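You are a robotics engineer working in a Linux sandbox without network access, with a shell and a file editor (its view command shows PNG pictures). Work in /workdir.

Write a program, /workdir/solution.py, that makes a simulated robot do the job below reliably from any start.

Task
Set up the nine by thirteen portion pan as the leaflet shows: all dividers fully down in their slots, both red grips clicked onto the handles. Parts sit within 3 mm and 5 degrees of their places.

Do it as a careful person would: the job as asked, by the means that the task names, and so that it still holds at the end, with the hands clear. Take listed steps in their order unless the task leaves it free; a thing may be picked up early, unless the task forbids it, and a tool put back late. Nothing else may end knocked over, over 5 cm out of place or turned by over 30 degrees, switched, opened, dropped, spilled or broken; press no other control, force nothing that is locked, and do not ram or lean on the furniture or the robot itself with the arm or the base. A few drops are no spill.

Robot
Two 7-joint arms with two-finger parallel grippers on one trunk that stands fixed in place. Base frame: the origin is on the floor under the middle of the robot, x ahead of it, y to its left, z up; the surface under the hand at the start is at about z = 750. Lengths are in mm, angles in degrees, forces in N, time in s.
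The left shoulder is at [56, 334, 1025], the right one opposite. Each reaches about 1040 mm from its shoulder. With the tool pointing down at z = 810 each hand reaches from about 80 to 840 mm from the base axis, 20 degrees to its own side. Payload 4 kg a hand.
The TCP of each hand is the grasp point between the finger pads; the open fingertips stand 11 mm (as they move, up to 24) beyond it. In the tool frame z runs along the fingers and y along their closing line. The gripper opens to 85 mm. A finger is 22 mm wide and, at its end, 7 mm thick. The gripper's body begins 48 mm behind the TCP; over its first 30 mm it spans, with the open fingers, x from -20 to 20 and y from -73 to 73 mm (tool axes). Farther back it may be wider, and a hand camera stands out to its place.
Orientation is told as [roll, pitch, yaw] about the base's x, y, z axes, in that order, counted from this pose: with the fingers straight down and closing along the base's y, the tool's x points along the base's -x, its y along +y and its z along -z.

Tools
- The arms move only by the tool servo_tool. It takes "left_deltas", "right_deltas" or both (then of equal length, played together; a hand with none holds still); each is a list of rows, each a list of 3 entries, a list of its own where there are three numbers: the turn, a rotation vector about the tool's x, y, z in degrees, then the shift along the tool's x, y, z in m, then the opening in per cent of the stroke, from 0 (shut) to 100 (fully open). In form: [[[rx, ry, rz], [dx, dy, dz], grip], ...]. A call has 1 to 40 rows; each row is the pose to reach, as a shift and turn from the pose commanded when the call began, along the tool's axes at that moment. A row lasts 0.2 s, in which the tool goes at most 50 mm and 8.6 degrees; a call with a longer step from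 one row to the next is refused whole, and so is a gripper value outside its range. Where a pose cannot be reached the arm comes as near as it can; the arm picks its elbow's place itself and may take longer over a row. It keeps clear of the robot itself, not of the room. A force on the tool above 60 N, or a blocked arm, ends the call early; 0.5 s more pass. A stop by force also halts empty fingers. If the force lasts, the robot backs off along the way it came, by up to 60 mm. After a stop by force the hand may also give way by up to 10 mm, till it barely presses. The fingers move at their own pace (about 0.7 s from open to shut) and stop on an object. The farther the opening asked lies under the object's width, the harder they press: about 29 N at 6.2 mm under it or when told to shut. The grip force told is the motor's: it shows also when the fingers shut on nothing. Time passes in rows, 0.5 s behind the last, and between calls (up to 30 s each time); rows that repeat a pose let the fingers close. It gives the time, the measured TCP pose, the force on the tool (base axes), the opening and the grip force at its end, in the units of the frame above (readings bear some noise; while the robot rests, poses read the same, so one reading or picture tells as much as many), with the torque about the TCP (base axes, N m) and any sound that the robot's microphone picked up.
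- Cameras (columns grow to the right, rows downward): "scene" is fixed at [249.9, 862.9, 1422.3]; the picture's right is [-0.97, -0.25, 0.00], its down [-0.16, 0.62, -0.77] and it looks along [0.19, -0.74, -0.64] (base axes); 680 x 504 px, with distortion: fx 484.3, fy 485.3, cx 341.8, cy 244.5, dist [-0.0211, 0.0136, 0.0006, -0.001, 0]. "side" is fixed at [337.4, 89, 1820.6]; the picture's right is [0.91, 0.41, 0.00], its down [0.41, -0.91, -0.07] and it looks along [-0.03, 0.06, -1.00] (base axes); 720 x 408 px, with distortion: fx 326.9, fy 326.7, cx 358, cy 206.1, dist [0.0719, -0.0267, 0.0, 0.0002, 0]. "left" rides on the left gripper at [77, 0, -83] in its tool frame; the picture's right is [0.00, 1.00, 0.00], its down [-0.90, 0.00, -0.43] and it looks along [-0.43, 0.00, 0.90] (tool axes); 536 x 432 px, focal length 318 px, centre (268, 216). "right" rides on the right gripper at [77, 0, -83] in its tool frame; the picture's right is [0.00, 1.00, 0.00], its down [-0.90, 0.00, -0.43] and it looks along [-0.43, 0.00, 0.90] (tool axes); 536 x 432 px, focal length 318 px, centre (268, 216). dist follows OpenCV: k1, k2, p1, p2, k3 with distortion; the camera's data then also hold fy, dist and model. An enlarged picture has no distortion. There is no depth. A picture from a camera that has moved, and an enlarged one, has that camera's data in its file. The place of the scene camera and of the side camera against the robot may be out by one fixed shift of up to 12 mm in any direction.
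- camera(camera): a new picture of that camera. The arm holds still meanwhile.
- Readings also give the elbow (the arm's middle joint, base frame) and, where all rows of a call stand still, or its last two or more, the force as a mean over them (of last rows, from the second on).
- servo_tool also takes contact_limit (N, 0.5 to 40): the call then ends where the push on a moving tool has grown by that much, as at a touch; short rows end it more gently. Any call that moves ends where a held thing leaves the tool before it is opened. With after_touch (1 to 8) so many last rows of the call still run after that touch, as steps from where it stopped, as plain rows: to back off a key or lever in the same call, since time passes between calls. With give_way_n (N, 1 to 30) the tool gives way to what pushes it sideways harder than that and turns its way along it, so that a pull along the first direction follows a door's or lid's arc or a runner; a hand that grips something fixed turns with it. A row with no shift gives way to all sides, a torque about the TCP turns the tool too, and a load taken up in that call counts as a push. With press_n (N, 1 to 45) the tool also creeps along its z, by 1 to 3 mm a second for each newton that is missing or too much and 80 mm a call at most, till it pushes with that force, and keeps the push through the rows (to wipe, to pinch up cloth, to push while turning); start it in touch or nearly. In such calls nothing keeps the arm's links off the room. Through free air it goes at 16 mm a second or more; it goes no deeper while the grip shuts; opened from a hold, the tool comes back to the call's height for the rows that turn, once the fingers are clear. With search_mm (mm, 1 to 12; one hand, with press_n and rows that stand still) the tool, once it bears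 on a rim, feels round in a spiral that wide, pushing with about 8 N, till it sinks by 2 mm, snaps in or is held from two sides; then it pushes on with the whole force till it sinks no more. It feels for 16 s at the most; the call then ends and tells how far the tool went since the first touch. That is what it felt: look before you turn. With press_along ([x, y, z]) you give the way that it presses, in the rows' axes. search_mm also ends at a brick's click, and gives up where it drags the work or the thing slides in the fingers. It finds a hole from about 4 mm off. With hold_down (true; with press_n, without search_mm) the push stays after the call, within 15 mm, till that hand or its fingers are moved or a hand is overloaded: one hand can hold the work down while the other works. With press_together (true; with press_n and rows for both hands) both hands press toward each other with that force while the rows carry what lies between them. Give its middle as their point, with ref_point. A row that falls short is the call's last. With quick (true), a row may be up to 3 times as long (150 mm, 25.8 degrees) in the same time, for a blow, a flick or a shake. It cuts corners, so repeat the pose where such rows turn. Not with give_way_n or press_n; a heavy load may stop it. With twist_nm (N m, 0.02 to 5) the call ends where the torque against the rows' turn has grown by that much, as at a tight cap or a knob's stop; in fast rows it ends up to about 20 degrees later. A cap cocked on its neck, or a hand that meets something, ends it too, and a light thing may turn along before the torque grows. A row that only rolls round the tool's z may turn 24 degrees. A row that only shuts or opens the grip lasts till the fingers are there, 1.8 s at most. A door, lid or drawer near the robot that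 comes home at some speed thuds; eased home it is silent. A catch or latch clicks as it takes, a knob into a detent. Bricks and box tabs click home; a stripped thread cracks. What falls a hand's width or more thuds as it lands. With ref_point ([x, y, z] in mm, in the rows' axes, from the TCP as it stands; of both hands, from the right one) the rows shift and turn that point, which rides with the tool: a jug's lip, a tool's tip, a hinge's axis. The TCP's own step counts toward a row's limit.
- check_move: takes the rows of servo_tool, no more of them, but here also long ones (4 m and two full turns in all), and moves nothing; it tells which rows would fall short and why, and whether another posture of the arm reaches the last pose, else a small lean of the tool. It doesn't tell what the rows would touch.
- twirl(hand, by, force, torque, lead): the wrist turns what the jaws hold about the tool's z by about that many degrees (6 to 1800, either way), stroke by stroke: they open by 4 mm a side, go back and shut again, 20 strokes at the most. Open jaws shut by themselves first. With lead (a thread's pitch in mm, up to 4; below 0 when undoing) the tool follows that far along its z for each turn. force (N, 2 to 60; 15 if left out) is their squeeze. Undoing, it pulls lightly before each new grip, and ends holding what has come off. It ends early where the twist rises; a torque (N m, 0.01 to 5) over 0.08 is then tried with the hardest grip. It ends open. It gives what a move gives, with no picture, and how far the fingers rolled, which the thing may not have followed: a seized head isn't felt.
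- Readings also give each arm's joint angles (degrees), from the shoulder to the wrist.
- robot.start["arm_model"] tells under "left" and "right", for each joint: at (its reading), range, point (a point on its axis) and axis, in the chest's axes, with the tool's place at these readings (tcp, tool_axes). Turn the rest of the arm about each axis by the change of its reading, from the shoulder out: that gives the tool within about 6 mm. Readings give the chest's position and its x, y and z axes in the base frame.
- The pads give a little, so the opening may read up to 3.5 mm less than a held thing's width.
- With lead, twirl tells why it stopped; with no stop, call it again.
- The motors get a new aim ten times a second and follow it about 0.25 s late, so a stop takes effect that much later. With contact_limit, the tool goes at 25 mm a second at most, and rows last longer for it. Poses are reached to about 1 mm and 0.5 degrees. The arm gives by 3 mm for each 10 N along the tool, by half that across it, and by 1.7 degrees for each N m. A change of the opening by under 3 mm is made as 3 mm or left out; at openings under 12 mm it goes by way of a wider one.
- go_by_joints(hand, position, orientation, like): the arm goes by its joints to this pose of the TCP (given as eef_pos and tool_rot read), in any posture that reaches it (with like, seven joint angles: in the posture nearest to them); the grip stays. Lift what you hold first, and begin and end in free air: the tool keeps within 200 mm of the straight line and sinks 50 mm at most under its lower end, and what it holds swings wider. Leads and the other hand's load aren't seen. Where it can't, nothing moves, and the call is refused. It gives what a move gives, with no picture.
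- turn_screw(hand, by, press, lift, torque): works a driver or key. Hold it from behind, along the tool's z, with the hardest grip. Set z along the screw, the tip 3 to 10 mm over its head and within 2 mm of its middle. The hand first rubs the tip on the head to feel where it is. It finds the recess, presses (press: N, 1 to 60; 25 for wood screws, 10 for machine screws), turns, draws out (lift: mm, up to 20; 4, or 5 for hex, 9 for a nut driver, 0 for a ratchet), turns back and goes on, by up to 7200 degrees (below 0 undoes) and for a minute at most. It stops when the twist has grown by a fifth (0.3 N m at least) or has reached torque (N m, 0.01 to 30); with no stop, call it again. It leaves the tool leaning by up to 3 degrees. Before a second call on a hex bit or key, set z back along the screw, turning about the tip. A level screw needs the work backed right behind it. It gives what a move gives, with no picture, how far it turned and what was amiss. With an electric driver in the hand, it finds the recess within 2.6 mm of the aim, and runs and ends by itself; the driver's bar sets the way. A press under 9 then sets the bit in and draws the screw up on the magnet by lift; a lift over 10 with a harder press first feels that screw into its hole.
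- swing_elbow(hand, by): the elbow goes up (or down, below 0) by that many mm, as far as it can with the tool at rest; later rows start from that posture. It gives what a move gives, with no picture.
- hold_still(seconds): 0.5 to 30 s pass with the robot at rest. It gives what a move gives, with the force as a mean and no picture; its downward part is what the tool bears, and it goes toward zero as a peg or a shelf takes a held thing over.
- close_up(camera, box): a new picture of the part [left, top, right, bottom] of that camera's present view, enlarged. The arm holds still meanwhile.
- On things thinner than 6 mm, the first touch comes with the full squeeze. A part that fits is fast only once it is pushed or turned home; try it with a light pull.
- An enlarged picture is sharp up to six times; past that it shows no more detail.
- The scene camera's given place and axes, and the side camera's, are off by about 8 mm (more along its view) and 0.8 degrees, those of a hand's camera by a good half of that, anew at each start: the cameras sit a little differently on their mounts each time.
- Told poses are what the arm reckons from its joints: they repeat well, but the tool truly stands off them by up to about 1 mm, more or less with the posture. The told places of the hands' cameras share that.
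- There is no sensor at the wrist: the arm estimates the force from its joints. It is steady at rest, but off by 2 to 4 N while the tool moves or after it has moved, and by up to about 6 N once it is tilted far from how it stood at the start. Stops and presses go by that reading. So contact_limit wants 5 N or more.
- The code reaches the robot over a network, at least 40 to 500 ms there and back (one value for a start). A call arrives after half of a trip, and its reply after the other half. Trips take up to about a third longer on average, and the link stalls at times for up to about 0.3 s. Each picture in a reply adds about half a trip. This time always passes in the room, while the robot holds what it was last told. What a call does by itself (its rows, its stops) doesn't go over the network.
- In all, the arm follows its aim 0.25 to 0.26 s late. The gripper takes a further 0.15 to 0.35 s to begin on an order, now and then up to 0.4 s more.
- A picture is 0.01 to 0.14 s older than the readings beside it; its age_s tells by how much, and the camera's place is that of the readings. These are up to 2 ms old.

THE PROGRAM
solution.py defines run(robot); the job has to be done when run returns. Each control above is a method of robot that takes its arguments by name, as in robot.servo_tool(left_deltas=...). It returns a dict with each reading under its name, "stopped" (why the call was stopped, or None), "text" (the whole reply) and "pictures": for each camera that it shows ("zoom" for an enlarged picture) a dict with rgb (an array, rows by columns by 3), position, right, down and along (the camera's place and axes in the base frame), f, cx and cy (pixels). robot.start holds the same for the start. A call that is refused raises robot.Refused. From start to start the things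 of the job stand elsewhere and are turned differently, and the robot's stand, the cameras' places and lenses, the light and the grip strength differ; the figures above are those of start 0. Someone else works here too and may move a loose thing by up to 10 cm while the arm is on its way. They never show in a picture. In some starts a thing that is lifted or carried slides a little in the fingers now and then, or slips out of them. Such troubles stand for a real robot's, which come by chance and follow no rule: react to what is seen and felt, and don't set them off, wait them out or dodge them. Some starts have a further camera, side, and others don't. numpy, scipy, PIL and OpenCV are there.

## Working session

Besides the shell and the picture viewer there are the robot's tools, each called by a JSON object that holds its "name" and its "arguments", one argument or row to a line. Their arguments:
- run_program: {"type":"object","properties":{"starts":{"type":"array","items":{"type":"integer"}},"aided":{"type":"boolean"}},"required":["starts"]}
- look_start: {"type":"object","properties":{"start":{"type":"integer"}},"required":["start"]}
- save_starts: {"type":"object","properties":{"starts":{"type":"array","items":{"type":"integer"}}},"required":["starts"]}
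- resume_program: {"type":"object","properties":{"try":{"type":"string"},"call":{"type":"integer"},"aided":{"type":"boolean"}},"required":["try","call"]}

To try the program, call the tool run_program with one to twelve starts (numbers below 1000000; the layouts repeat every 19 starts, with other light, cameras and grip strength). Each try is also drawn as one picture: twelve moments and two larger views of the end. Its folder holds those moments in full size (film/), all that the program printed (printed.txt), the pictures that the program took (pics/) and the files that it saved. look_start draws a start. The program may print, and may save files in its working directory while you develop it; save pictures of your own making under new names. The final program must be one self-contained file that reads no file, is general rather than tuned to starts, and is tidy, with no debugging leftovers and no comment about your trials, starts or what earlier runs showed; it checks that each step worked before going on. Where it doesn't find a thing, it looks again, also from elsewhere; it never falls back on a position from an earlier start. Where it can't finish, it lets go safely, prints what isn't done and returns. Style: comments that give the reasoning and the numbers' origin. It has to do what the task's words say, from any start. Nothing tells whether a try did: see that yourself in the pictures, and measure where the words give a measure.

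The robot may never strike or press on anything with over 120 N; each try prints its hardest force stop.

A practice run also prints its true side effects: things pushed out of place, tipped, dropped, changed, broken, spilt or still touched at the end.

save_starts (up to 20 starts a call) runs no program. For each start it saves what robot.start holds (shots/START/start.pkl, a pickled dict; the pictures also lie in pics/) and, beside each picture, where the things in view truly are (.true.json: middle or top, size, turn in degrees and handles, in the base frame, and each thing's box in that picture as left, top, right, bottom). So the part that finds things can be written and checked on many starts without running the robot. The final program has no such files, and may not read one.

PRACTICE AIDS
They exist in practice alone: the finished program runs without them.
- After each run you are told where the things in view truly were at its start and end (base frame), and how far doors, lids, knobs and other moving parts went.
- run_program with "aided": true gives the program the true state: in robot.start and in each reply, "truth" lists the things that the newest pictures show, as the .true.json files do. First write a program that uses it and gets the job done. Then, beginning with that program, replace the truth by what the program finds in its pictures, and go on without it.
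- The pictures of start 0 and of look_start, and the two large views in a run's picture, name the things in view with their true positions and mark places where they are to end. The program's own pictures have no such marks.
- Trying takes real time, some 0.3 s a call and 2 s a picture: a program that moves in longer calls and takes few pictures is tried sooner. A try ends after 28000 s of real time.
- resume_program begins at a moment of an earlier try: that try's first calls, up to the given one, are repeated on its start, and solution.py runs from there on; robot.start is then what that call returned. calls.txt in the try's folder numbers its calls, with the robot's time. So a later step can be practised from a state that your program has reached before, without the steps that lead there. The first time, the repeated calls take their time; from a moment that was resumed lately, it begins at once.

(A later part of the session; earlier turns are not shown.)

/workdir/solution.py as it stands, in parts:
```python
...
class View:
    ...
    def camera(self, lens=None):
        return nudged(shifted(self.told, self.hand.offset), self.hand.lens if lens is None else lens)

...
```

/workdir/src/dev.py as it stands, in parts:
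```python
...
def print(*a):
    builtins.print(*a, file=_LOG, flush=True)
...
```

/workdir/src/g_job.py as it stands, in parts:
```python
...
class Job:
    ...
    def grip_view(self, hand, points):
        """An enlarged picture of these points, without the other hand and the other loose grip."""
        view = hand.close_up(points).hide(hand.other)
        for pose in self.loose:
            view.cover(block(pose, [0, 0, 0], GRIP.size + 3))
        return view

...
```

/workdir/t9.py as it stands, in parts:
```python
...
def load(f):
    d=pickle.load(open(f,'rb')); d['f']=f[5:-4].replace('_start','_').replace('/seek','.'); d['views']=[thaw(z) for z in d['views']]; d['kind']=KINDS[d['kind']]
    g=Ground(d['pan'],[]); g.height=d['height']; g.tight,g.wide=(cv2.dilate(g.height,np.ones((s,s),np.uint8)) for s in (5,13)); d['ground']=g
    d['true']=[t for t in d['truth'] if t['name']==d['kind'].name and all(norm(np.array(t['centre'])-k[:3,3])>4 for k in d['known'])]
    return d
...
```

{"name": "run_program", "arguments": {
  "starts": [320,321,322,323,324,325,326,327,328,329]
}}

```text
start 320: the program ran to its end; ended at 872 s after 436 calls; force stops 0; side effects: none; picture: runs/035_start320/film.png
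truly, at the start (base frame, mm): portion pan middle [645.0, -20.0, 789.0], turned -89.0 degrees; long divider middle [592.0, 313.0, 793.0], turned 1.0 degrees; long divider middle [592.0, 273.0, 793.0], turned 1.0 degrees; long divider middle [593.0, 233.0, 793.0], turned 1.0 degrees; short divider middle [540.0, -271.0, 793.0], turned 1.0 degrees; short divider middle [540.0, -301.0, 793.0], turned 1.0 degrees; short divider middle [541.0, -331.0, 793.0], turned 1.0 degrees; short divider middle [541.0, -361.0, 793.0], turned 1.0 degrees; short divider middle [541.0, -391.0, 793.0], turned 1.0 degrees; short divider middle [542.0, -421.0, 793.0], turned 1.0 degrees; silicone grip middle [455.0, 75.0, 771.0], turned -123.0 degrees; silicone grip middle [437.0, -85.0, 771.0], turned 152.0 degrees; short divider holder middle [541.0, -346.0, 773.0], turned -89.0 degrees; beech pastry board middle [596.0, -42.0, 756.0], turned -89.0 degrees; long divider holder middle [592.0, 273.0, 773.0], turned -89.0 degrees
truly, at the end (base frame, mm): portion pan middle [646.0, -19.0, 789.0], turned -89.0 degrees; long divider middle [588.0, -20.0, 789.0], turned -89.0 degrees; long divider middle [646.0, -19.0, 789.0], turned -89.0 degrees; long divider middle [703.0, -18.0, 789.0], turned -89.0 degrees; short divider middle [644.0, 99.0, 789.0], turned 1.0 degrees; short divider middle [645.0, 51.0, 789.0], turned 1.0 degrees; short divider middle [645.0, 5.0, 789.0], turned 1.0 degrees; short divider middle [646.0, -43.0, 789.0], turned 1.0 degrees; short divider middle [646.0, -89.0, 789.0], turned 1.0 degrees; short divider middle [647.0, -136.0, 789.0], turned 1.0 degrees; silicone grip middle [643.0, 181.0, 812.0], turned -89.0 degrees; silicone grip middle [648.0, -219.0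, 812.0], turned 91.0 degrees; short divider holder middle [541.0, -345.0, 773.0], turned -89.0 degrees; plastic measure middle [660.0, -684.0, 753.0], turned 178.0 degrees
All nine dividers are down in their slots and both grips have clicked on.

start 321: the program ran to its end; ended at 2654 s after 1095 calls; force stops 0; side effects: pan short6 on the floor; picture: runs/035_start321/film.png
truly, at the start (base frame, mm): portion pan middle [595.0, 93.0, 789.0], turned -90.0 degrees; long divider middle [545.0, 426.0, 793.0], turned 0.0 degrees; long divider middle [545.0, 386.0, 793.0], turned 0.0 degrees; long divider middle [545.0, 346.0, 793.0], turned 0.0 degrees; short divider middle [487.0, -157.0, 793.0], turned 0.0 degrees; short divider middle [487.0, -187.0, 793.0], turned 0.0 degrees; short divider middle [487.0, -217.0, 793.0], turned 0.0 degrees; short divider middle [487.0, -247.0, 793.0], turned 0.0 degrees; short divider middle [487.0, -277.0, 793.0], turned 0.0 degrees; short divider middle [487.0, -307.0, 793.0], turned 0.0 degrees; silicone grip middle [409.0, 116.0, 771.0], turned -91.0 degrees; silicone grip middle [407.0, -64.0, 771.0], turned -37.0 degrees; long divider holder middle [545.0, 386.0, 773.0], turned -90.0 degrees; beech pastry board middle [545.0, 71.0, 756.0], turned -90.0 degrees; short divider holder middle [487.0, -232.0, 773.0], turned -90.0 degrees; pan leaflet middle [850.0, 116.0, 883.0], turned -92.0 degrees
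truly, at the end (base frame, mm): portion pan middle [595.0, 93.0, 789.0], turned -90.0 degrees; long divider middle [538.0, 93.0, 789.0], turned -90.0 degrees; long divider middle [596.0, 93.0, 789.0], turned -90.0 degrees; long divider middle [653.0, 93.0, 789.0], turned -90.0 degrees; short divider middle [596.0, 211.0, 789.0], turned 0.0 degrees; short divider middle [596.0, 164.0, 789.0], turned 0.0 degrees; short divider middle [596.0, 117.0, 789.0], turned 0.0 degrees; short divider middle [596.0, 69.0, 789.0], turned 0.0 degrees; short divider middle [595.0, 22.0, 789.0], turned 0.0 degrees; short divider middle [358.0, -587.0, 1.0], turned -25.0 degrees; silicone grip middle [409.0, 116.0, 771.0], turned -90.0 degrees; silicone grip middle [420.0, 242.0, 771.0], turned -30.0 degrees; plastic measure middle [610.0, -634.0, 753.0], turned 178.0 degrees; long divider holder middle [545.0, 386.0, 773.0], turned -90.0 degrees
a short divider slipped out of the right hand; trying again
the fingers missed the short divider; trying again
a short divider slipped out of the left hand; trying again
the short divider was not found; trying again
the short divider was not found; trying again
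the short divider was not found; trying again
the short divider was not found; trying again
the short divider was not found; trying again
the short divider was not found; trying again
the short divider was not found; trying again
the short divider was not found; trying again
Stopped, as the short divider was not found. Not in place: 0 x long divider, 1 x short divider, 2 x grip.

start 322: the program ran to its end; ended at 896 s after 437 calls; force stops 0; side effects: none; picture: runs/035_start322/film.png
truly, at the start (base frame, mm): portion pan middle [507.0, 190.0, 789.0], turned -90.0 degrees; long divider middle [457.0, 523.0, 793.0], turned 0.0 degrees; long divider middle [457.0, 483.0, 793.0], turned 0.0 degrees; long divider middle [457.0, 443.0, 793.0], turned 0.0 degrees; short divider middle [399.0, -60.0, 793.0], turned 0.0 degrees; short divider middle [399.0, -90.0, 793.0], turned 0.0 degrees; short divider middle [399.0, -120.0, 793.0], turned 0.0 degrees; short divider middle [399.0, -150.0, 793.0], turned 0.0 degrees; short divider middle [399.0, -180.0, 793.0], turned 0.0 degrees; short divider middle [399.0, -210.0, 793.0], turned 0.0 degrees; silicone grip middle [306.0, 273.0, 771.0], turned 127.0 degrees; silicone grip middle [314.0, 134.0, 771.0], turned -29.0 degrees; short divider holder middle [399.0, -135.0, 773.0], turned -90.0 degrees; beech pastry board middle [457.0, 168.0, 756.0], turned -90.0 degrees; long divider holder middle [457.0, 483.0, 773.0], turned -90.0 degrees; pan leaflet middle [770.0, 132.0, 883.0], turned -92.0 degrees
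truly, at the end (base frame, mm): portion pan middle [507.0, 190.0, 789.0], turned -90.0 degrees; long divider middle [450.0, 190.0, 789.0], turned -90.0 degrees; long divider middle [508.0, 190.0, 789.0], turned -90.0 degrees; long divider middle [565.0, 190.0, 789.0], turned -90.0 degrees; short divider middle [507.0, 308.0, 789.0], turned 0.0 degrees; short divider middle [508.0, 261.0, 789.0], turned 0.0 degrees; short divider middle [508.0, 214.0, 789.0], turned 0.0 degrees; short divider middle [508.0, 167.0, 789.0], turned 0.0 degrees; short divider middle [508.0, 119.0, 789.0], turned 0.0 degrees; short divider middle [508.0, 72.0, 789.0], turned 0.0 degrees; silicone grip middle [507.0, 390.0, 812.0], turned 90.0 degrees; silicone grip middle [508.0, -10.0, 812.0], turned -90.0 degrees; long divider holder middle [457.0, 483.0, 773.0], turned -90.0 degrees; plastic measure middle [510.0, -534.0, 753.0], turned 178.0 degrees; plastic measure middle [670.0, -642.0, 753.0], turned -5.0 degrees
All nine dividers are down in their slots and both grips have clicked on.

start 323: the program ran to its end; ended at 1026 s after 481 calls; force stops 0; side effects: none; picture: runs/035_start323/film.png
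truly, at the start (base frame, mm): portion pan middle [448.0, 162.0, 789.0], turned -89.0 degrees; long divider middle [392.0, 495.0, 793.0], turned 1.0 degrees; long divider middle [393.0, 455.0, 793.0], turned 1.0 degrees; long divider middle [393.0, 415.0, 793.0], turned 1.0 degrees; short divider middle [345.0, -89.0, 793.0], turned 1.0 degrees; short divider middle [345.0, -119.0, 793.0], turned 1.0 degrees; short divider middle [346.0, -149.0, 793.0], turned 1.0 degrees; short divider middle [346.0, -179.0, 793.0], turned 1.0 degrees; short divider middle [347.0, -209.0, 793.0], turned 1.0 degrees; short divider middle [347.0, -239.0, 793.0], turned 1.0 degrees; silicone grip middle [260.0, 293.0, 771.0], turned -131.0 degrees; silicone grip middle [250.0, 74.0, 771.0], turned -130.0 degrees; long divider holder middle [393.0, 455.0, 773.0], turned -89.0 degrees; short divider holder middle [346.0, -164.0, 773.0], turned -89.0 degrees; pan leaflet middle [741.0, 198.0, 883.0], turned -99.0 degrees; beech pastry board middle [398.0, 140.0, 756.0], turned -89.0 degrees
truly, at the end (base frame, mm): portion pan middle [449.0, 163.0, 789.0], turned -89.0 degrees; long divider middle [392.0, 162.0, 789.0], turned -89.0 degrees; long divider middle [449.0, 163.0, 789.0], turned -89.0 degrees; long divider middle [507.0, 164.0, 789.0], turned -89.0 degrees; short divider middle [447.0, 280.0, 789.0], turned 1.0 degrees; short divider middle [449.0, 234.0, 789.0], turned 1.0 degrees; short divider middle [449.0, 187.0, 789.0], turned 1.0 degrees; short divider middle [450.0, 139.0, 789.0], turned 1.0 degrees; short divider middle [451.0, 92.0, 789.0], turned 1.0 degrees; short divider middle [452.0, 45.0, 789.0], turned 1.0 degrees; silicone grip middle [446.0, 363.0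, 812.0], turned -89.0 degrees; silicone grip middle [452.0, -37.0, 812.0], turned -89.0 degrees; plastic measure middle [460.0, -584.0, 753.0], turned 178.0 degrees; long divider holder middle [393.0, 455.0, 773.0], turned -89.0 degrees; plastic measure middle [620.0, -692.0, 753.0], turned -5.0 degrees
a long divider slipped out of the left hand; trying again
All nine dividers are down in their slots and both grips have clicked on.

start 324: the program ran to its end; ended at 909 s after 426 calls; force stops 0; side effects: none; picture: runs/035_start324/film.png
truly, at the start (base frame, mm): portion pan middle [604.0, 19.0, 789.0], turned -90.0 degrees; long divider middle [554.0, 352.0, 793.0], turned 0.0 degrees; long divider middle [554.0, 312.0, 793.0], turned 0.0 degrees; long divider middle [554.0, 272.0, 793.0], turned 0.0 degrees; short divider middle [496.0, -231.0, 793.0], turned 0.0 degrees; short divider middle [496.0, -261.0, 793.0], turned 0.0 degrees; short divider middle [496.0, -291.0, 793.0], turned 0.0 degrees; short divider middle [496.0, -321.0, 793.0], turned 0.0 degrees; short divider middle [496.0, -351.0, 793.0], turned 0.0 degrees; short divider middle [496.0, -381.0, 793.0], turned 0.0 degrees; silicone grip middle [386.0, 35.0, 771.0], turned 167.0 degrees; silicone grip middle [419.0, -88.0, 771.0], turned 0.0 degrees; short divider holder middle [496.0, -306.0, 773.0], turned -90.0 degrees; beech pastry board middle [554.0, -3.0, 756.0], turned -90.0 degrees; long divider holder middle [554.0, 312.0, 773.0], turned -90.0 degrees
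truly, at the end (base frame, mm): portion pan middle [605.0, 19.0, 789.0], turned -90.0 degrees; long divider middle [548.0, 19.0, 789.0], turned -90.0 degrees; long divider middle [605.0, 19.0, 789.0], turned -90.0 degrees; long divider middle [662.0, 19.0, 789.0], turned -90.0 degrees; short divider middle [605.0, 136.0, 789.0], turned 0.0 degrees; short divider middle [605.0, 89.0, 789.0], turned 0.0 degrees; short divider middle [605.0, 42.0, 789.0], turned 0.0 degrees; short divider middle [605.0, -5.0, 789.0], turned 0.0 degrees; short divider middle [604.0, -52.0, 789.0], turned 0.0 degrees; short divider middle [605.0, -100.0, 789.0], turned 0.0 degrees; silicone grip middle [605.0, 219.0, 812.0], turned 90.0 degrees; silicone grip middle [605.0, -181.0, 812.0], turned -90.0 degrees; plastic measure middle [610.0, -684.0, 753.0], turned 178.0 degrees; short divider holder middle [496.0, -307.0, 773.0], turned -90.0 degrees; long divider holder middle [554.0, 312.0, 773.0], turned -90.0 degrees
All nine dividers are down in their slots and both grips have clicked on.

start 325: the program ran to its end; ended at 1108 s after 454 calls; force stops 0; side effects: none; picture: runs/035_start325/film.png
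truly, at the start (base frame, mm): portion pan middle [492.0, 10.0, 789.0], turned -90.0 degrees; long divider middle [443.0, 343.0, 793.0], turned 0.0 degrees; long divider middle [443.0, 303.0, 793.0], turned 0.0 degrees; long divider middle [443.0, 263.0, 793.0], turned 0.0 degrees; short divider middle [384.0, -240.0, 793.0], turned 0.0 degrees; short divider middle [383.0, -270.0, 793.0], turned 0.0 degrees; short divider middle [383.0, -300.0, 793.0], turned 0.0 degrees; short divider middle [383.0, -330.0, 793.0], turned 0.0 degrees; short divider middle [383.0, -360.0, 793.0], turned 0.0 degrees; short divider middle [383.0, -390.0, 793.0], turned 0.0 degrees; silicone grip middle [288.0, 75.0, 771.0], turned 24.0 degrees; silicone grip middle [295.0, -31.0, 771.0], turned -100.0 degrees; short divider holder middle [383.0, -315.0, 773.0], turned -90.0 degrees; long divider holder middle [443.0, 303.0, 773.0], turned -90.0 degrees; beech pastry board middle [442.0, -12.0, 756.0], turned -90.0 degrees; pan leaflet middle [747.0, -22.0, 883.0], turned -90.0 degrees
truly, at the end (base frame, mm): portion pan middle [493.0, 9.0, 789.0], turned -90.0 degrees; long divider middle [435.0, 9.0, 789.0], turned -90.0 degrees; long divider middle [493.0, 9.0, 789.0], turned -90.0 degrees; long divider middle [550.0, 9.0, 789.0], turned -90.0 degrees; short divider middle [492.0, 126.0, 789.0], turned 0.0 degrees; short divider middle [493.0, 79.0, 789.0], turned 0.0 degrees; short divider middle [493.0, 32.0, 789.0], turned 0.0 degrees; short divider middle [493.0, -15.0, 789.0], turned 0.0 degrees; short divider middle [493.0, -62.0, 789.0], turned 0.0 degrees; short divider middle [493.0, -109.0, 789.0], turned 0.0 degrees; silicone grip middle [493.0, 209.0, 812.0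], turned 90.0 degrees; silicone grip middle [493.0, -191.0, 812.0], turned -90.0 degrees; plastic measure middle [510.0, -734.0, 753.0], turned 178.0 degrees; short divider holder middle [383.0, -317.0, 773.0], turned -90.0 degrees; long divider holder middle [443.0, 303.0, 773.0], turned -90.0 degrees; plastic measure middle [690.0, -710.0, 752.0], turned 10.0 degrees
a short divider slipped out of the right hand; trying again
All nine dividers are down in their slots and both grips have clicked on.

start 326: the program ran to its end; ended at 935 s after 438 calls; force stops 0; side effects: none; picture: runs/035_start326/film.png
truly, at the start (base frame, mm): portion pan middle [450.0, 94.0, 789.0], turned -90.0 degrees; long divider middle [400.0, 427.0, 793.0], turned 0.0 degrees; long divider middle [400.0, 387.0, 793.0], turned 0.0 degrees; long divider middle [400.0, 347.0, 793.0], turned 0.0 degrees; short divider middle [342.0, -156.0, 793.0], turned 0.0 degrees; short divider middle [342.0, -186.0, 793.0], turned 0.0 degrees; short divider middle [342.0, -216.0, 793.0], turned 0.0 degrees; short divider middle [342.0, -246.0, 793.0], turned 0.0 degrees; short divider middle [342.0, -276.0, 793.0], turned 0.0 degrees; short divider middle [343.0, -306.0, 793.0], turned 0.0 degrees; silicone grip middle [240.0, 180.0, 771.0], turned 140.0 degrees; silicone grip middle [253.0, 5.0, 771.0], turned 137.0 degrees; short divider holder middle [342.0, -231.0, 773.0], turned -90.0 degrees; beech pastry board middle [400.0, 72.0, 756.0], turned -90.0 degrees; long divider holder middle [400.0, 387.0, 773.0], turned -90.0 degrees; pan leaflet middle [744.0, 179.0, 883.0], turned -85.0 degrees
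truly, at the end (base frame, mm): portion pan middle [451.0, 94.0, 789.0], turned -90.0 degrees; long divider middle [394.0, 94.0, 789.0], turned -90.0 degrees; long divider middle [451.0, 94.0, 789.0], turned -90.0 degrees; long divider middle [508.0, 94.0, 789.0], turned -90.0 degrees; short divider middle [450.0, 211.0, 789.0], turned 0.0 degrees; short divider middle [451.0, 165.0, 789.0], turned 0.0 degrees; short divider middle [451.0, 118.0, 789.0], turned 0.0 degrees; short divider middle [451.0, 71.0, 789.0], turned 0.0 degrees; short divider middle [451.0, 23.0, 789.0], turned 0.0 degrees; short divider middle [451.0, -23.0, 789.0], turned 0.0 degrees; silicone grip middle [451.0, 294.0, 812.0], turned 90.0 degrees; silicone grip middle [451.0, -106.0, 812.0], turned 90.0 degrees; plastic measure middle [460.0, -584.0, 753.0], turned 178.0 degrees; long divider holder middle [400.0, 387.0, 773.0], turned -90.0 degrees; plastic measure middle [640.0, -560.0, 752.0], turned 10.0 degrees; plastic measure middle [620.0, -692.0, 753.0], turned -5.0 degrees
All nine dividers are down in their slots and both grips have clicked on.

start 327: the program ran to its end; ended at 1021 s after 502 calls; force stops 0; side effects: none; picture: runs/035_start327/film.png
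truly, at the start (base frame, mm): portion pan middle [599.0, -41.0, 789.0], turned -90.0 degrees; long divider middle [550.0, 292.0, 793.0], turned 0.0 degrees; long divider middle [550.0, 252.0, 793.0], turned 0.0 degrees; long divider middle [549.0, 212.0, 793.0], turned 0.0 degrees; short divider middle [491.0, -291.0, 793.0], turned 0.0 degrees; short divider middle [491.0, -321.0, 793.0], turned 0.0 degrees; short divider middle [491.0, -351.0, 793.0], turned 0.0 degrees; short divider middle [491.0, -381.0, 793.0], turned 0.0 degrees; short divider middle [491.0, -411.0, 793.0], turned 0.0 degrees; short divider middle [491.0, -441.0, 793.0], turned 0.0 degrees; silicone grip middle [397.0, 99.0, 771.0], turned -16.0 degrees; silicone grip middle [448.0, -135.0, 771.0], turned 13.0 degrees; short divider holder middle [491.0, -366.0, 773.0], turned -90.0 degrees; long divider holder middle [550.0, 252.0, 773.0], turned -90.0 degrees; beech pastry board middle [549.0, -63.0, 756.0], turned -90.0 degrees
truly, at the end (base frame, mm): portion pan middle [600.0, -41.0, 789.0], turned -90.0 degrees; long divider middle [543.0, -41.0, 789.0], turned -90.0 degrees; long divider middle [600.0, -41.0, 789.0], turned -90.0 degrees; long divider middle [658.0, -41.0, 789.0], turned -90.0 degrees; short divider middle [600.0, 76.0, 789.0], turned 0.0 degrees; short divider middle [601.0, 29.0, 789.0], turned 0.0 degrees; short divider middle [601.0, -17.0, 789.0], turned 0.0 degrees; short divider middle [600.0, -65.0, 789.0], turned 0.0 degrees; short divider middle [600.0, -112.0, 789.0], turned 0.0 degrees; short divider middle [601.0, -159.0, 789.0], turned 0.0 degrees; silicone grip middle [600.0, 159.0, 812.0], turned -90.0 degrees; silicone grip middle [600.0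, -241.0, 812.0], turned 90.0 degrees; short divider holder middle [491.0, -366.0, 773.0], turned -90.0 degrees; plastic measure middle [610.0, -734.0, 753.0], turned 178.0 degrees
a long divider slipped out of the left hand; trying again
the short divider is not where it was in the fingers; trying again
a short divider looks raised; trying again
All nine dividers are down in their slots and both grips have clicked on.

start 328: the program ran to its end; ended at 944 s after 425 calls; force stops 0; side effects: none; picture: runs/035_start328/film.png
truly, at the start (base frame, mm): portion pan middle [498.0, 202.0, 789.0], turned -89.0 degrees; long divider middle [444.0, 535.0, 793.0], turned 1.0 degrees; long divider middle [445.0, 495.0, 793.0], turned 1.0 degrees; long divider middle [445.0, 455.0, 793.0], turned 1.0 degrees; short divider middle [394.0, -49.0, 793.0], turned 1.0 degrees; short divider middle [394.0, -79.0, 793.0], turned 1.0 degrees; short divider middle [394.0, -109.0, 793.0], turned 1.0 degrees; short divider middle [395.0, -139.0, 793.0], turned 1.0 degrees; short divider middle [395.0, -169.0, 793.0], turned 1.0 degrees; short divider middle [396.0, -199.0, 793.0], turned 1.0 degrees; silicone grip middle [317.0, 246.0, 771.0], turned -44.0 degrees; silicone grip middle [302.0, 56.0, 771.0], turned -176.0 degrees; short divider holder middle [395.0, -124.0, 773.0], turned -89.0 degrees; long divider holder middle [445.0, 495.0, 773.0], turned -89.0 degrees; beech pastry board middle [449.0, 180.0, 756.0], turned -89.0 degrees
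truly, at the end (base frame, mm): portion pan middle [499.0, 202.0, 789.0], turned -89.0 degrees; long divider middle [442.0, 202.0, 789.0], turned -89.0 degrees; long divider middle [499.0, 202.0, 789.0], turned -89.0 degrees; long divider middle [557.0, 203.0, 789.0], turned -89.0 degrees; short divider middle [498.0, 320.0, 789.0], turned 1.0 degrees; short divider middle [499.0, 273.0, 789.0], turned 1.0 degrees; short divider middle [499.0, 226.0, 789.0], turned 1.0 degrees; short divider middle [500.0, 179.0, 789.0], turned 1.0 degrees; short divider middle [500.0, 132.0, 789.0], turned 1.0 degrees; short divider middle [501.0, 85.0, 789.0], turned 1.0 degrees; silicone grip middle [496.0, 402.0, 812.0], turned -89.0 degrees; silicone grip middle [501.0, 2.0, 812.0], turned -89.0 degrees; long divider holder middle [445.0, 495.0, 773.0], turned -89.0 degrees; plastic measure middle [510.0, -534.0, 753.0], turned 178.0 degrees; plastic measure middle [670.0, -642.0, 753.0], turned -5.0 degrees; plastic measure middle [690.0, -511.0, 752.0], turned 10.0 degrees
All nine dividers are down in their slots and both grips have clicked on.

start 329: the program ran to its end; ended at 1052 s after 441 calls; force stops 0; side effects: none; picture: runs/035_start329/film.png
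truly, at the start (base frame, mm): portion pan middle [595.0, 34.0, 789.0], turned -90.0 degrees; long divider middle [547.0, 368.0, 793.0], turned 0.0 degrees; long divider middle [547.0, 328.0, 793.0], turned 0.0 degrees; long divider middle [547.0, 288.0, 793.0], turned 0.0 degrees; short divider middle [486.0, -215.0, 793.0], turned 0.0 degrees; short divider middle [485.0, -245.0, 793.0], turned 0.0 degrees; short divider middle [485.0, -275.0, 793.0], turned 0.0 degrees; short divider middle [485.0, -305.0, 793.0], turned 0.0 degrees; short divider middle [485.0, -335.0, 793.0], turned 0.0 degrees; short divider middle [485.0, -365.0, 793.0], turned 0.0 degrees; silicone grip middle [386.0, 135.0, 771.0], turned 17.0 degrees; silicone grip middle [418.0, -19.0, 771.0], turned -59.0 degrees; short divider holder middle [485.0, -290.0, 773.0], turned -90.0 degrees; long divider holder middle [547.0, 328.0, 773.0], turned -90.0 degrees; beech pastry board middle [545.0, 13.0, 756.0], turned -90.0 degrees
truly, at the end (base frame, mm): portion pan middle [596.0, 34.0, 789.0], turned -90.0 degrees; long divider middle [539.0, 35.0, 789.0], turned -90.0 degrees; long divider middle [596.0, 34.0, 789.0], turned -90.0 degrees; long divider middle [653.0, 34.0, 789.0], turned -90.0 degrees; short divider middle [596.0, 152.0, 789.0], turned 0.0 degrees; short divider middle [596.0, 105.0, 789.0], turned 0.0 degrees; short divider middle [596.0, 58.0, 789.0], turned 0.0 degrees; short divider middle [596.0, 10.0, 789.0], turned 0.0 degrees; short divider middle [596.0, -37.0, 789.0], turned 0.0 degrees; short divider middle [595.0, -83.0, 789.0], turned 0.0 degrees; silicone grip middle [597.0, 234.0, 812.0], turned 90.0 degrees; silicone grip middle [595.0, -166.0,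 812.0], turned -90.0 degrees; plastic measure middle [610.0, -684.0, 753.0], turned 178.0 degrees; long divider holder middle [547.0, 328.0, 773.0], turned -90.0 degrees; short divider holder middle [485.0, -291.0, 773.0], turned -90.0 degrees
the grip is no longer where it was; trying again
All nine dividers are down in their slots and both grips have clicked on.
```

```bash
cd /workdir && ls runs/035_start321/pics | wc -l; ls runs/035_start321/pics | sed -n '1,6p'; ls runs/035_start321/film; awk '$1>=330 && $1<=520 {printf "%s:%s:%s ", $1,$2,substr($4,1,5)}' runs/035_start321/calls.txt | fold -w 220
```

```text
856
000_left.json
000_left.png
000_right.json
000_right.png
000_scene.json
000_scene.png
00_0s.png
01_58s.png
02_143s.png
03_231s.png
04_359s.png
05_685s.png
06_867s.png
07_1196s.png
08_1481s.png
09_1825s.png
10_2510s.png
11_2654s.png
330:687.3:servo 331:688.6:servo 332:690.1:servo 333:692.5:servo 334:692.7:camer 335:695.8:servo 336:696.0:camer 337:699.7:servo 338:700.0:camer 339:703.7:servo 340:703.9:camer 341:705.8:servo 342:706.2:camer 343:708.8:se
rvo 344:709.1:camer 345:711.3:servo 346:711.5:camer 347:716.6:servo 348:716.8:camer 349:735.2:servo 350:736.5:servo 351:740.4:servo 352:741.9:servo 353:746.8:servo 354:748.1:servo 355:749.5:servo 356:754.2:servo 357:754.
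4:camer 358:757.5:servo 359:757.7:camer 360:761.2:servo 361:761.5:camer 362:765.2:servo 363:765.4:camer 364:767.3:servo 365:767.6:camer 366:770.2:servo 367:770.5:camer 368:773.1:servo 369:773.3:camer 370:776.2:servo 371:
776.4:camer 372:790.0:servo 373:790.3:camer 374:792.3:servo 375:792.5:camer 376:795.4:servo 377:795.6:close 378:798.7:servo 379:799.0:close 380:806.6:servo 381:806.8:close 382:819.1:servo 383:819.3:close 384:820.6:servo 
385:822.9:servo 386:824.5:servo 387:828.7:servo 388:832.1:servo 389:835.4:servo 390:837.9:servo 391:839.3:servo 392:840.8:servo 393:844.3:servo 394:844.5:camer 395:847.6:servo 396:847.8:camer 397:851.4:servo 398:851.6:ca
mer 399:854.4:servo 400:854.6:camer 401:859.0:servo 402:866.5:go_by 403:870.1:servo 404:870.4:camer 405:872.3:servo 406:872.5:camer 407:875.2:servo 408:875.4:camer 409:878.1:servo 410:878.3:camer 411:893.9:servo 412:895.
2:servo 413:899.0:servo 414:900.5:servo 415:909.2:servo 416:910.3:servo 417:911.7:servo 418:913.0:servo 419:917.7:servo 420:917.9:camer 421:921.0:servo 422:921.2:camer 423:924.7:servo 424:925.0:camer 425:928.6:servo 426:
928.9:camer 427:933.1:servo 428:933.4:camer 429:936.0:servo 430:936.2:camer 431:938.8:servo 432:939.1:camer 433:941.3:servo 434:941.5:camer 435:955.4:servo 436:955.6:camer 437:959.9:servo 438:968.6:servo 439:968.9:camer 
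440:970.3:servo 441:973.5:servo 442:975.2:servo 443:977.5:servo 444:979.7:servo 445:981.2:servo 446:982.6:servo 447:991.3:servo 448:993.4:servo 449:999.2:servo 450:999.4:camer 451:1002.5:servo 452:1002.8:camer 453:1006.3
:servo 454:1006.5:camer 455:1010.1:servo 456:1010.3:camer 457:1014.5:servo 458:1014.7:camer 459:1017.4:servo 460:1017.6:camer 461:1020.3:servo 462:1020.5:camer 463:1022.7:servo 464:1023.0:camer 465:1040.8:servo 466:1046.
0:servo 467:1047.3:servo 468:1051.1:servo 469:1052.7:servo 470:1054.3:servo 471:1055.7:servo 472:1057.0:servo 473:1061.8:servo 474:1062.0:camer 475:1065.1:servo 476:1065.4:camer 477:1069.1:servo 478:1069.4:camer 479:1072
.9:servo 480:1073.2:camer 481:1077.4:servo 482:1077.6:camer 483:1080.4:servo 484:1080.6:camer 485:1083.3:servo 486:1083.5:camer 487:1085.7:servo 488:1085.9:camer 489:1101.8:servo 490:1102.1:camer 491:1106.3:servo 492:111
0.3:servo 493:1110.5:camer 494:1112.0:servo 495:1115.3:servo 496:1117.0:servo 497:1119.2:servo 498:1123.3:servo 499:1127.7:servo 500:1129.1:servo 501:1129.3:camer 502:1131.7:servo 503:1131.9:camer 504:1134.2:servo 505:11
34.4:camer 506:1138.7:servo 507:1138.9:camer 508:1145.9:servo 509:1149.4:servo 510:1151.4:servo 511:1152.8:servo 512:1155.1:servo 513:1156.6:servo 514:1158.1:servo 515:1160.2:servo 516:1160.4:camer 517:1165.0:servo 518:1
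165.3:camer 519:1167.6:servo 520:1167.8:camer 
```

View /workdir/runs/035_start321/film.png

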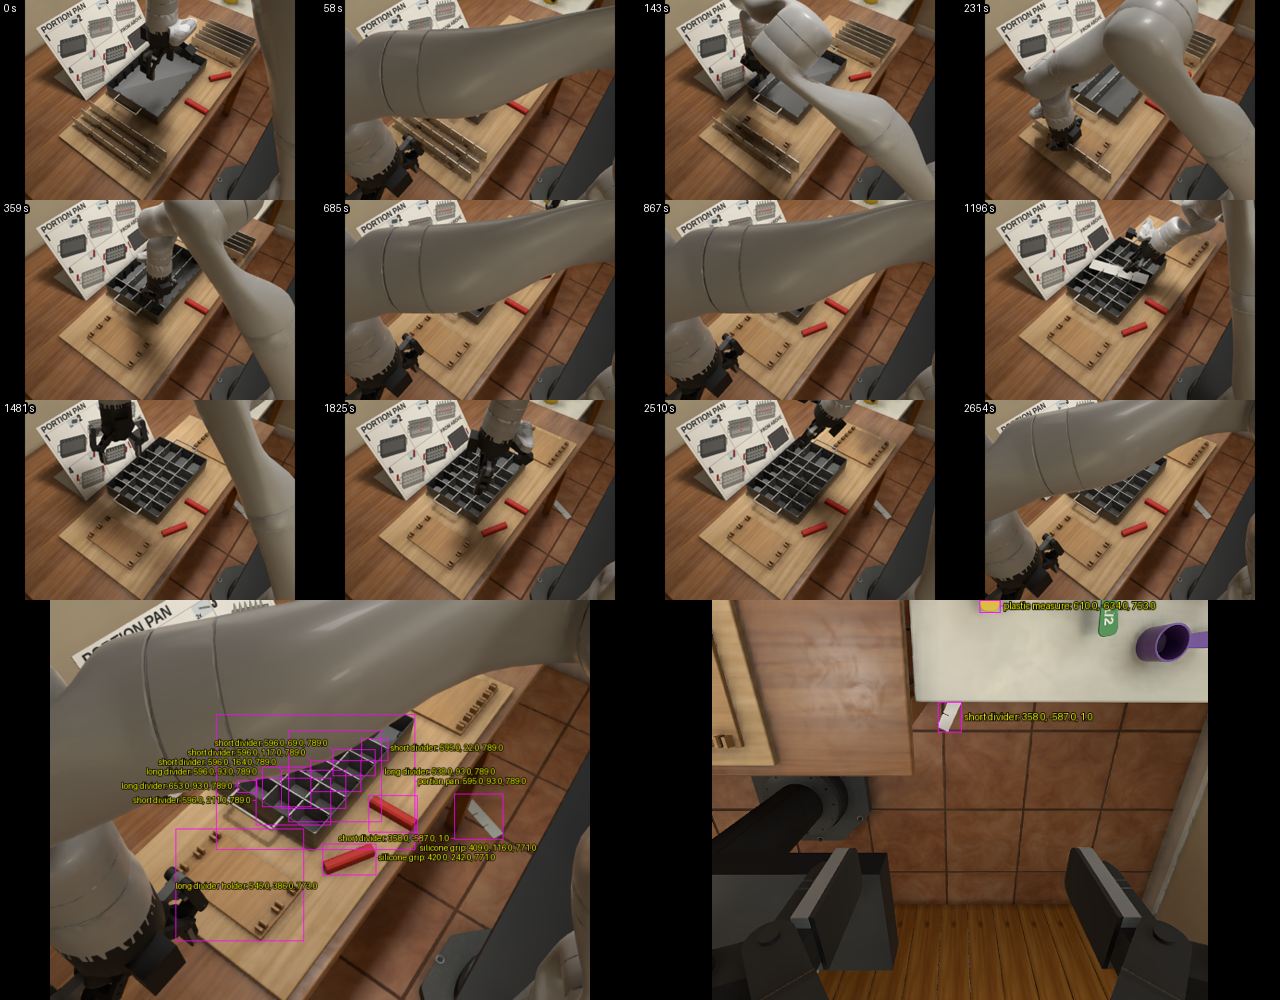

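```bash
cd /workdir && awk '$1>=514 && $1<=600 {printf "%s:%s:%s ", $1,$2,substr($4,1,5)}' runs/035_start321/calls.txt | fold -w 220; echo; ls runs/035_start321/pics/*.png | sed -n '205,250p' | xargs -n1 basename | tr '\n' ' '; cat runs/035_start321/pics/$(ls runs/035_start321/pics | grep json | sed -n 220p)
```

```text
514:1158.1:servo 515:1160.2:servo 516:1160.4:camer 517:1165.0:servo 518:1165.3:camer 519:1167.6:servo 520:1167.8:camer 521:1170.1:servo 522:1170.3:camer 523:1172.8:servo 524:1173.0:camer 525:1175.6:servo 526:1175.8:camer
 527:1178.6:servo 528:1178.8:camer 529:1181.1:servo 530:1181.3:camer 531:1195.7:servo 532:1195.8:camer 533:1197.3:servo 534:1200.3:servo 535:1202.1:servo 536:1204.4:servo 537:1206.6:servo 538:1210.9:servo 539:1211.8:chec
k 540:1215.0:servo 541:1216.3:servo 542:1222.8:servo 543:1223.0:camer 544:1225.5:servo 545:1225.7:camer 546:1227.5:servo 547:1227.7:camer 548:1230.9:servo 549:1231.2:camer 550:1238.2:servo 551:1238.4:camer 552:1240.1:ser
vo 553:1242.8:servo 554:1244.2:servo 555:1245.5:servo 556:1247.2:servo 557:1251.1:servo 558:1263.1:go_by 559:1269.4:servo 560:1273.7:servo 561:1273.9:camer 562:1277.9:servo 563:1278.2:camer 564:1280.6:servo 565:1280.8:ca
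mer 566:1283.6:servo 567:1283.8:camer 568:1286.1:servo 569:1286.4:camer 570:1289.0:servo 571:1289.2:camer 572:1291.9:servo 573:1292.1:camer 574:1296.3:servo 575:1296.5:camer 576:1306.0:servo 577:1306.3:camer 578:1310.6:s
ervo 579:1310.8:camer 580:1313.4:servo 581:1313.6:camer 582:1315.9:servo 583:1316.1:camer 584:1318.6:servo 585:1319.0:camer 586:1329.3:servo 587:1329.6:camer 588:1333.0:servo 589:1333.3:camer 590:1335.5:servo 591:1335.7:
camer 592:1340.7:servo 593:1340.9:camer 594:1349.8:servo 595:1353.3:servo 596:1353.6:camer 597:1363.4:servo 598:1363.7:camer 599:1366.4:servo 600:1366.6:camer 
458_right.png 460_right.png 462_right.png 473_right.png 475_right.png 477_right.png 479_right.png 481_right.png 483_right.png 485_right.png 487_right.png 489_left.png 493_left.png 504_right.png 506_right.png 508_right.png 510_right.png 512_right.png 514_right.png 517_right.png 519_right.png 529_right.png 531_right.png 533_right.png 535_right.png 538_right.png 540_right.png 542_right.png 544_right.png 546_left.png 549_left.png 557_right.png 559_right.png 562_right.png 564_right.png 573_left.png 575_right.png 577_left.png 579_left.png 581_left.png 583_left.png 585_left.png 587_left.png 590_left.png 601_right.png 603_right.png {"position": [475.7, 92.4, 1181.8], "right": [-0.0008, -1.0, -0.0041], "down": [-0.9848, 0.0001, 0.1738], "along": [-0.1738, 0.0041, -0.9848], "f": 318.1, "cx": 268.0, "cy": 216.0, "age_s": 0.029}
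```

```bash
cd /workdir && cat > sheet.py <<'EOF'
# sheet.py run cols W n,n,...  : pictures of a final-build run by call number (pics are numbered in their own way)
import sys,glob,cv2,numpy as np,json
run,cols,W=sys.argv[1],int(sys.argv[2]),int(sys.argv[3])
calls=[l.split() for l in open(f'runs/{run}/calls.txt')]
pc=[int(c[0]) for c in calls if c[3] in('camera','close_up')]
fs=sorted([f for f in glob.glob(f'runs/{run}/pics/*.png') if not f.split('/')[-1].startswith('000_')],key=lambda f:int(f.split('/')[-1].split('_')[0]))
print(len(pc),len(fs))
m=dict(zip(pc,fs)); ims=[]
for n in map(int,sys.argv[4].split(',')):
    im=cv2.imread(m[n]); im=cv2.resize(im,(W,int(W*432/536))); j=json.load(open(m[n][:-3]+'json'))
    cv2.putText(im,f"{n} {m[n].split('_')[-1][:-4]} {np.round(j['position']).astype(int)}",(3,14),0,.45,(0,255,255),1); ims.append(im)
while len(ims)%cols: ims.append(ims[0]*0)
cv2.imwrite('v/a.png',np.vstack([np.hstack(ims[i:i+cols]) for i in range(0,len(ims),cols)]))
EOF
python sheet.py 035_start321 4 400 524,532,543,545,547,549,551,561
```

```text
424 424
```

View /workdir/v/a.png

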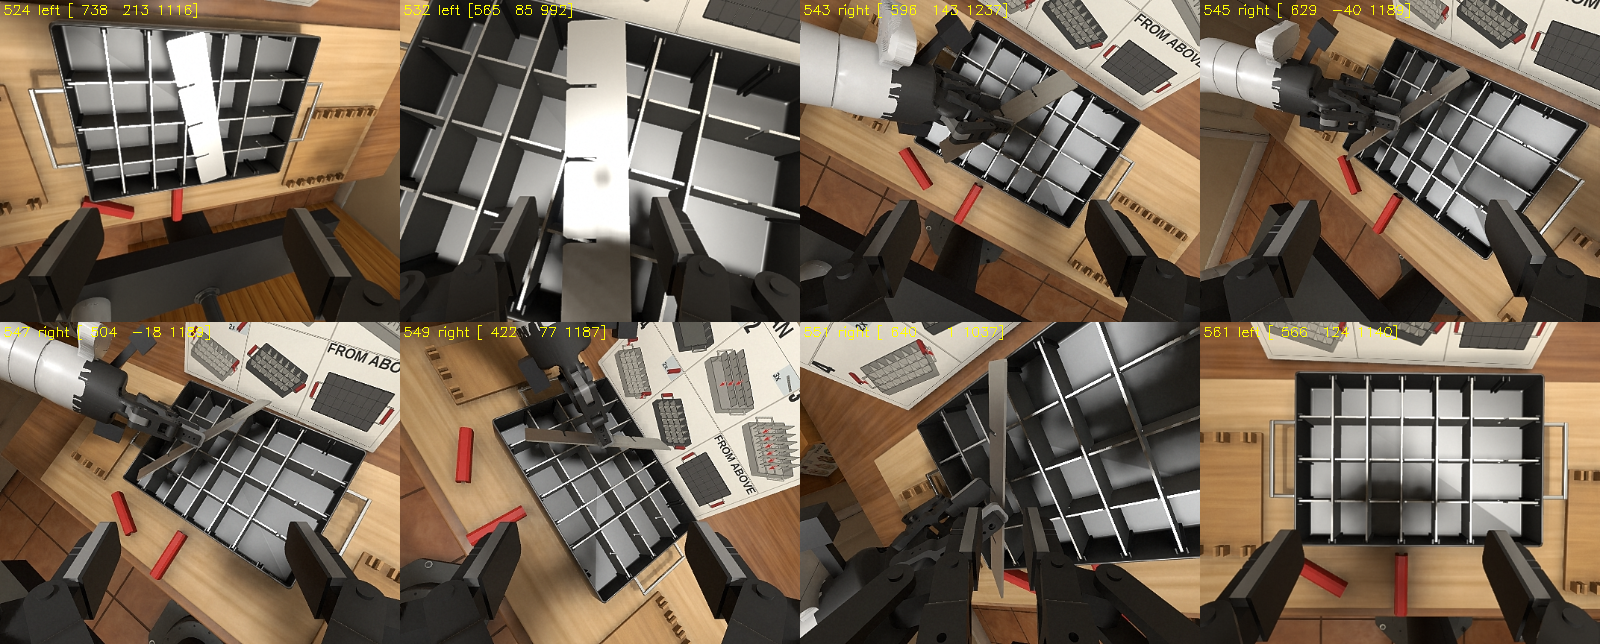

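```bash
cd /workdir && cp solution.py old/final_035.py && cat > peek.py <<'EOF'
import cv2, numpy as np
def run(robot):
    r=robot.start
    for k in ('left_eef_pos','left_tool_rot','left_grip_width','left_wrist_force','right_eef_pos','right_tool_rot','right_grip_width','right_wrist_force','stopped'): print(k,r.get(k))
    print([l for l in r['text'].splitlines() if not l.startswith(('left_','right_','chest','time'))][:6])
    ims=[cv2.resize(robot.camera(camera=c)['pictures'][c]['rgb'][...,::-1],(536,432)) for c in ('left','right','scene')]
    cv2.imwrite('peek.png',np.hstack(ims))
EOF
cp peek.py solution.py
```

```text
(no output)
```

{"name": "resume_program", "arguments": {
  "try": "035_start321",
  "call": 554
}}

```text
start 321: the program ran to its end; ended at 1245 s after 3 calls; force stops 0; side effects: pan short6 is still touched; picture: runs/036_start321/film.png
truly, at the start (base frame, mm): portion pan middle [595.0, 93.0, 789.0], turned -90.0 degrees; long divider middle [545.0, 426.0, 793.0], turned 0.0 degrees; long divider middle [545.0, 386.0, 793.0], turned 0.0 degrees; long divider middle [545.0, 346.0, 793.0], turned 0.0 degrees; short divider middle [487.0, -157.0, 793.0], turned 0.0 degrees; short divider middle [487.0, -187.0, 793.0], turned 0.0 degrees; short divider middle [487.0, -217.0, 793.0], turned 0.0 degrees; short divider middle [487.0, -247.0, 793.0], turned 0.0 degrees; short divider middle [487.0, -277.0, 793.0], turned 0.0 degrees; short divider middle [487.0, -307.0, 793.0], turned 0.0 degrees; silicone grip middle [409.0, 116.0, 771.0], turned -91.0 degrees; silicone grip middle [407.0, -64.0, 771.0], turned -37.0 degrees; long divider holder middle [545.0, 386.0, 773.0], turned -90.0 degrees; beech pastry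 board middle [545.0, 71.0, 756.0], turned -90.0 degrees; short divider holder middle [487.0, -232.0, 773.0], turned -90.0 degrees; pan leaflet middle [850.0, 116.0, 883.0], turned -92.0 degrees
truly, at the end (base frame, mm): portion pan middle [595.0, 93.0, 789.0], turned -90.0 degrees; long divider middle [538.0, 93.0, 789.0], turned -90.0 degrees; long divider middle [596.0, 93.0, 789.0], turned -90.0 degrees; long divider middle [653.0, 93.0, 789.0], turned -90.0 degrees; short divider middle [596.0, 211.0, 789.0], turned 0.0 degrees; short divider middle [596.0, 164.0, 789.0], turned 0.0 degrees; short divider middle [596.0, 117.0, 789.0], turned 0.0 degrees; short divider middle [596.0, 69.0, 789.0], turned 0.0 degrees; short divider middle [595.0, 22.0, 789.0], turned 0.0 degrees; short divider middle [598.0, 141.0, 862.0], turned -31.0 degrees; silicone grip middle [409.0, 116.0, 771.0], turned -90.0 degrees; silicone grip middle [420.0, 242.0, 771.0], turned -30.0 degrees; beech pastry board middle [545.0, 71.0, 756.0], turned -90.0 degrees; pan leaflet middle [850.0, 116.0, 883.0], turned -92.0 degrees; long divider holder middle [545.0, 386.0, 773.0], turned -90.0 degrees; short divider holder middle [490.0, -230.0, 773.0], turned -91.0 degrees
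left_eef_pos [594.7, 160.7, 885.0]
left_tool_rot [47.7, 25.8, 175.0]
left_grip_width 35.2
left_wrist_force [-1.1, -2.3, 1.9]
right_eef_pos [617.6, 114.1, 885.1]
right_tool_rot [-30.4, 0.4, 150.2]
right_grip_width 1.9
right_wrist_force [0.7, -0.1, -0.8]
stopped stopped in row 1 (left hand): the held thing left the tool; the commanded pose is now the measured one
["right joints allow a turn about the tool's z of: [150.0, -280.0]", 'stopped in row 1 (left hand): the held thing left the tool; the commanded pose is now the measured one']
```

{"name": "resume_program", "arguments": {
  "try": "035_start321",
  "call": 556
}}

```text
start 321: the program ran to its end; ended at 1248 s after 3 calls; force stops 0; side effects: pan short6 is still touched; picture: runs/037_start321/film.png
truly, at the start (base frame, mm): portion pan middle [595.0, 93.0, 789.0], turned -90.0 degrees; long divider middle [545.0, 426.0, 793.0], turned 0.0 degrees; long divider middle [545.0, 386.0, 793.0], turned 0.0 degrees; long divider middle [545.0, 346.0, 793.0], turned 0.0 degrees; short divider middle [487.0, -157.0, 793.0], turned 0.0 degrees; short divider middle [487.0, -187.0, 793.0], turned 0.0 degrees; short divider middle [487.0, -217.0, 793.0], turned 0.0 degrees; short divider middle [487.0, -247.0, 793.0], turned 0.0 degrees; short divider middle [487.0, -277.0, 793.0], turned 0.0 degrees; short divider middle [487.0, -307.0, 793.0], turned 0.0 degrees; silicone grip middle [409.0, 116.0, 771.0], turned -91.0 degrees; silicone grip middle [407.0, -64.0, 771.0], turned -37.0 degrees; long divider holder middle [545.0, 386.0, 773.0], turned -90.0 degrees; beech pastry board middle [545.0, 71.0, 756.0], turned -90.0 degrees; short divider holder middle [487.0, -232.0, 773.0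], turned -90.0 degrees; pan leaflet middle [850.0, 116.0, 883.0], turned -92.0 degrees
truly, at the end (base frame, mm): portion pan middle [595.0, 93.0, 789.0], turned -90.0 degrees; long divider middle [538.0, 93.0, 789.0], turned -90.0 degrees; long divider middle [596.0, 93.0, 789.0], turned -90.0 degrees; long divider middle [653.0, 93.0, 789.0], turned -90.0 degrees; short divider middle [596.0, 211.0, 789.0], turned 0.0 degrees; short divider middle [596.0, 164.0, 789.0], turned 0.0 degrees; short divider middle [596.0, 117.0, 789.0], turned 0.0 degrees; short divider middle [596.0, 69.0, 789.0], turned 0.0 degrees; short divider middle [595.0, 22.0, 789.0], turned 0.0 degrees; short divider middle [598.0, 141.0, 862.0], turned -31.0 degrees; silicone grip middle [409.0, 116.0, 771.0], turned -90.0 degrees; silicone grip middle [420.0, 242.0, 771.0], turned -30.0 degrees; beech pastry board middle [545.0, 71.0, 756.0], turned -90.0 degrees; pan leaflet middle [850.0, 116.0, 883.0], turned -92.0 degrees; long divider holder middle [545.0, 386.0, 773.0], turned -90.0 degrees; short divider holder middle [490.0, -230.0, 773.0], turned -91.0 degrees
left_eef_pos [587.6, 183.7, 943.5]
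left_tool_rot [47.6, 25.8, 175.0]
left_grip_width 56.0
left_wrist_force [-2.7, -3.0, 1.3]
right_eef_pos [617.7, 114.4, 884.8]
right_tool_rot [-30.5, 0.4, 150.2]
right_grip_width 1.9
right_wrist_force [1.4, 0.3, 0.1]
stopped None
["left joints allow a turn about the tool's z of: [330.0, -70.0]"]
```

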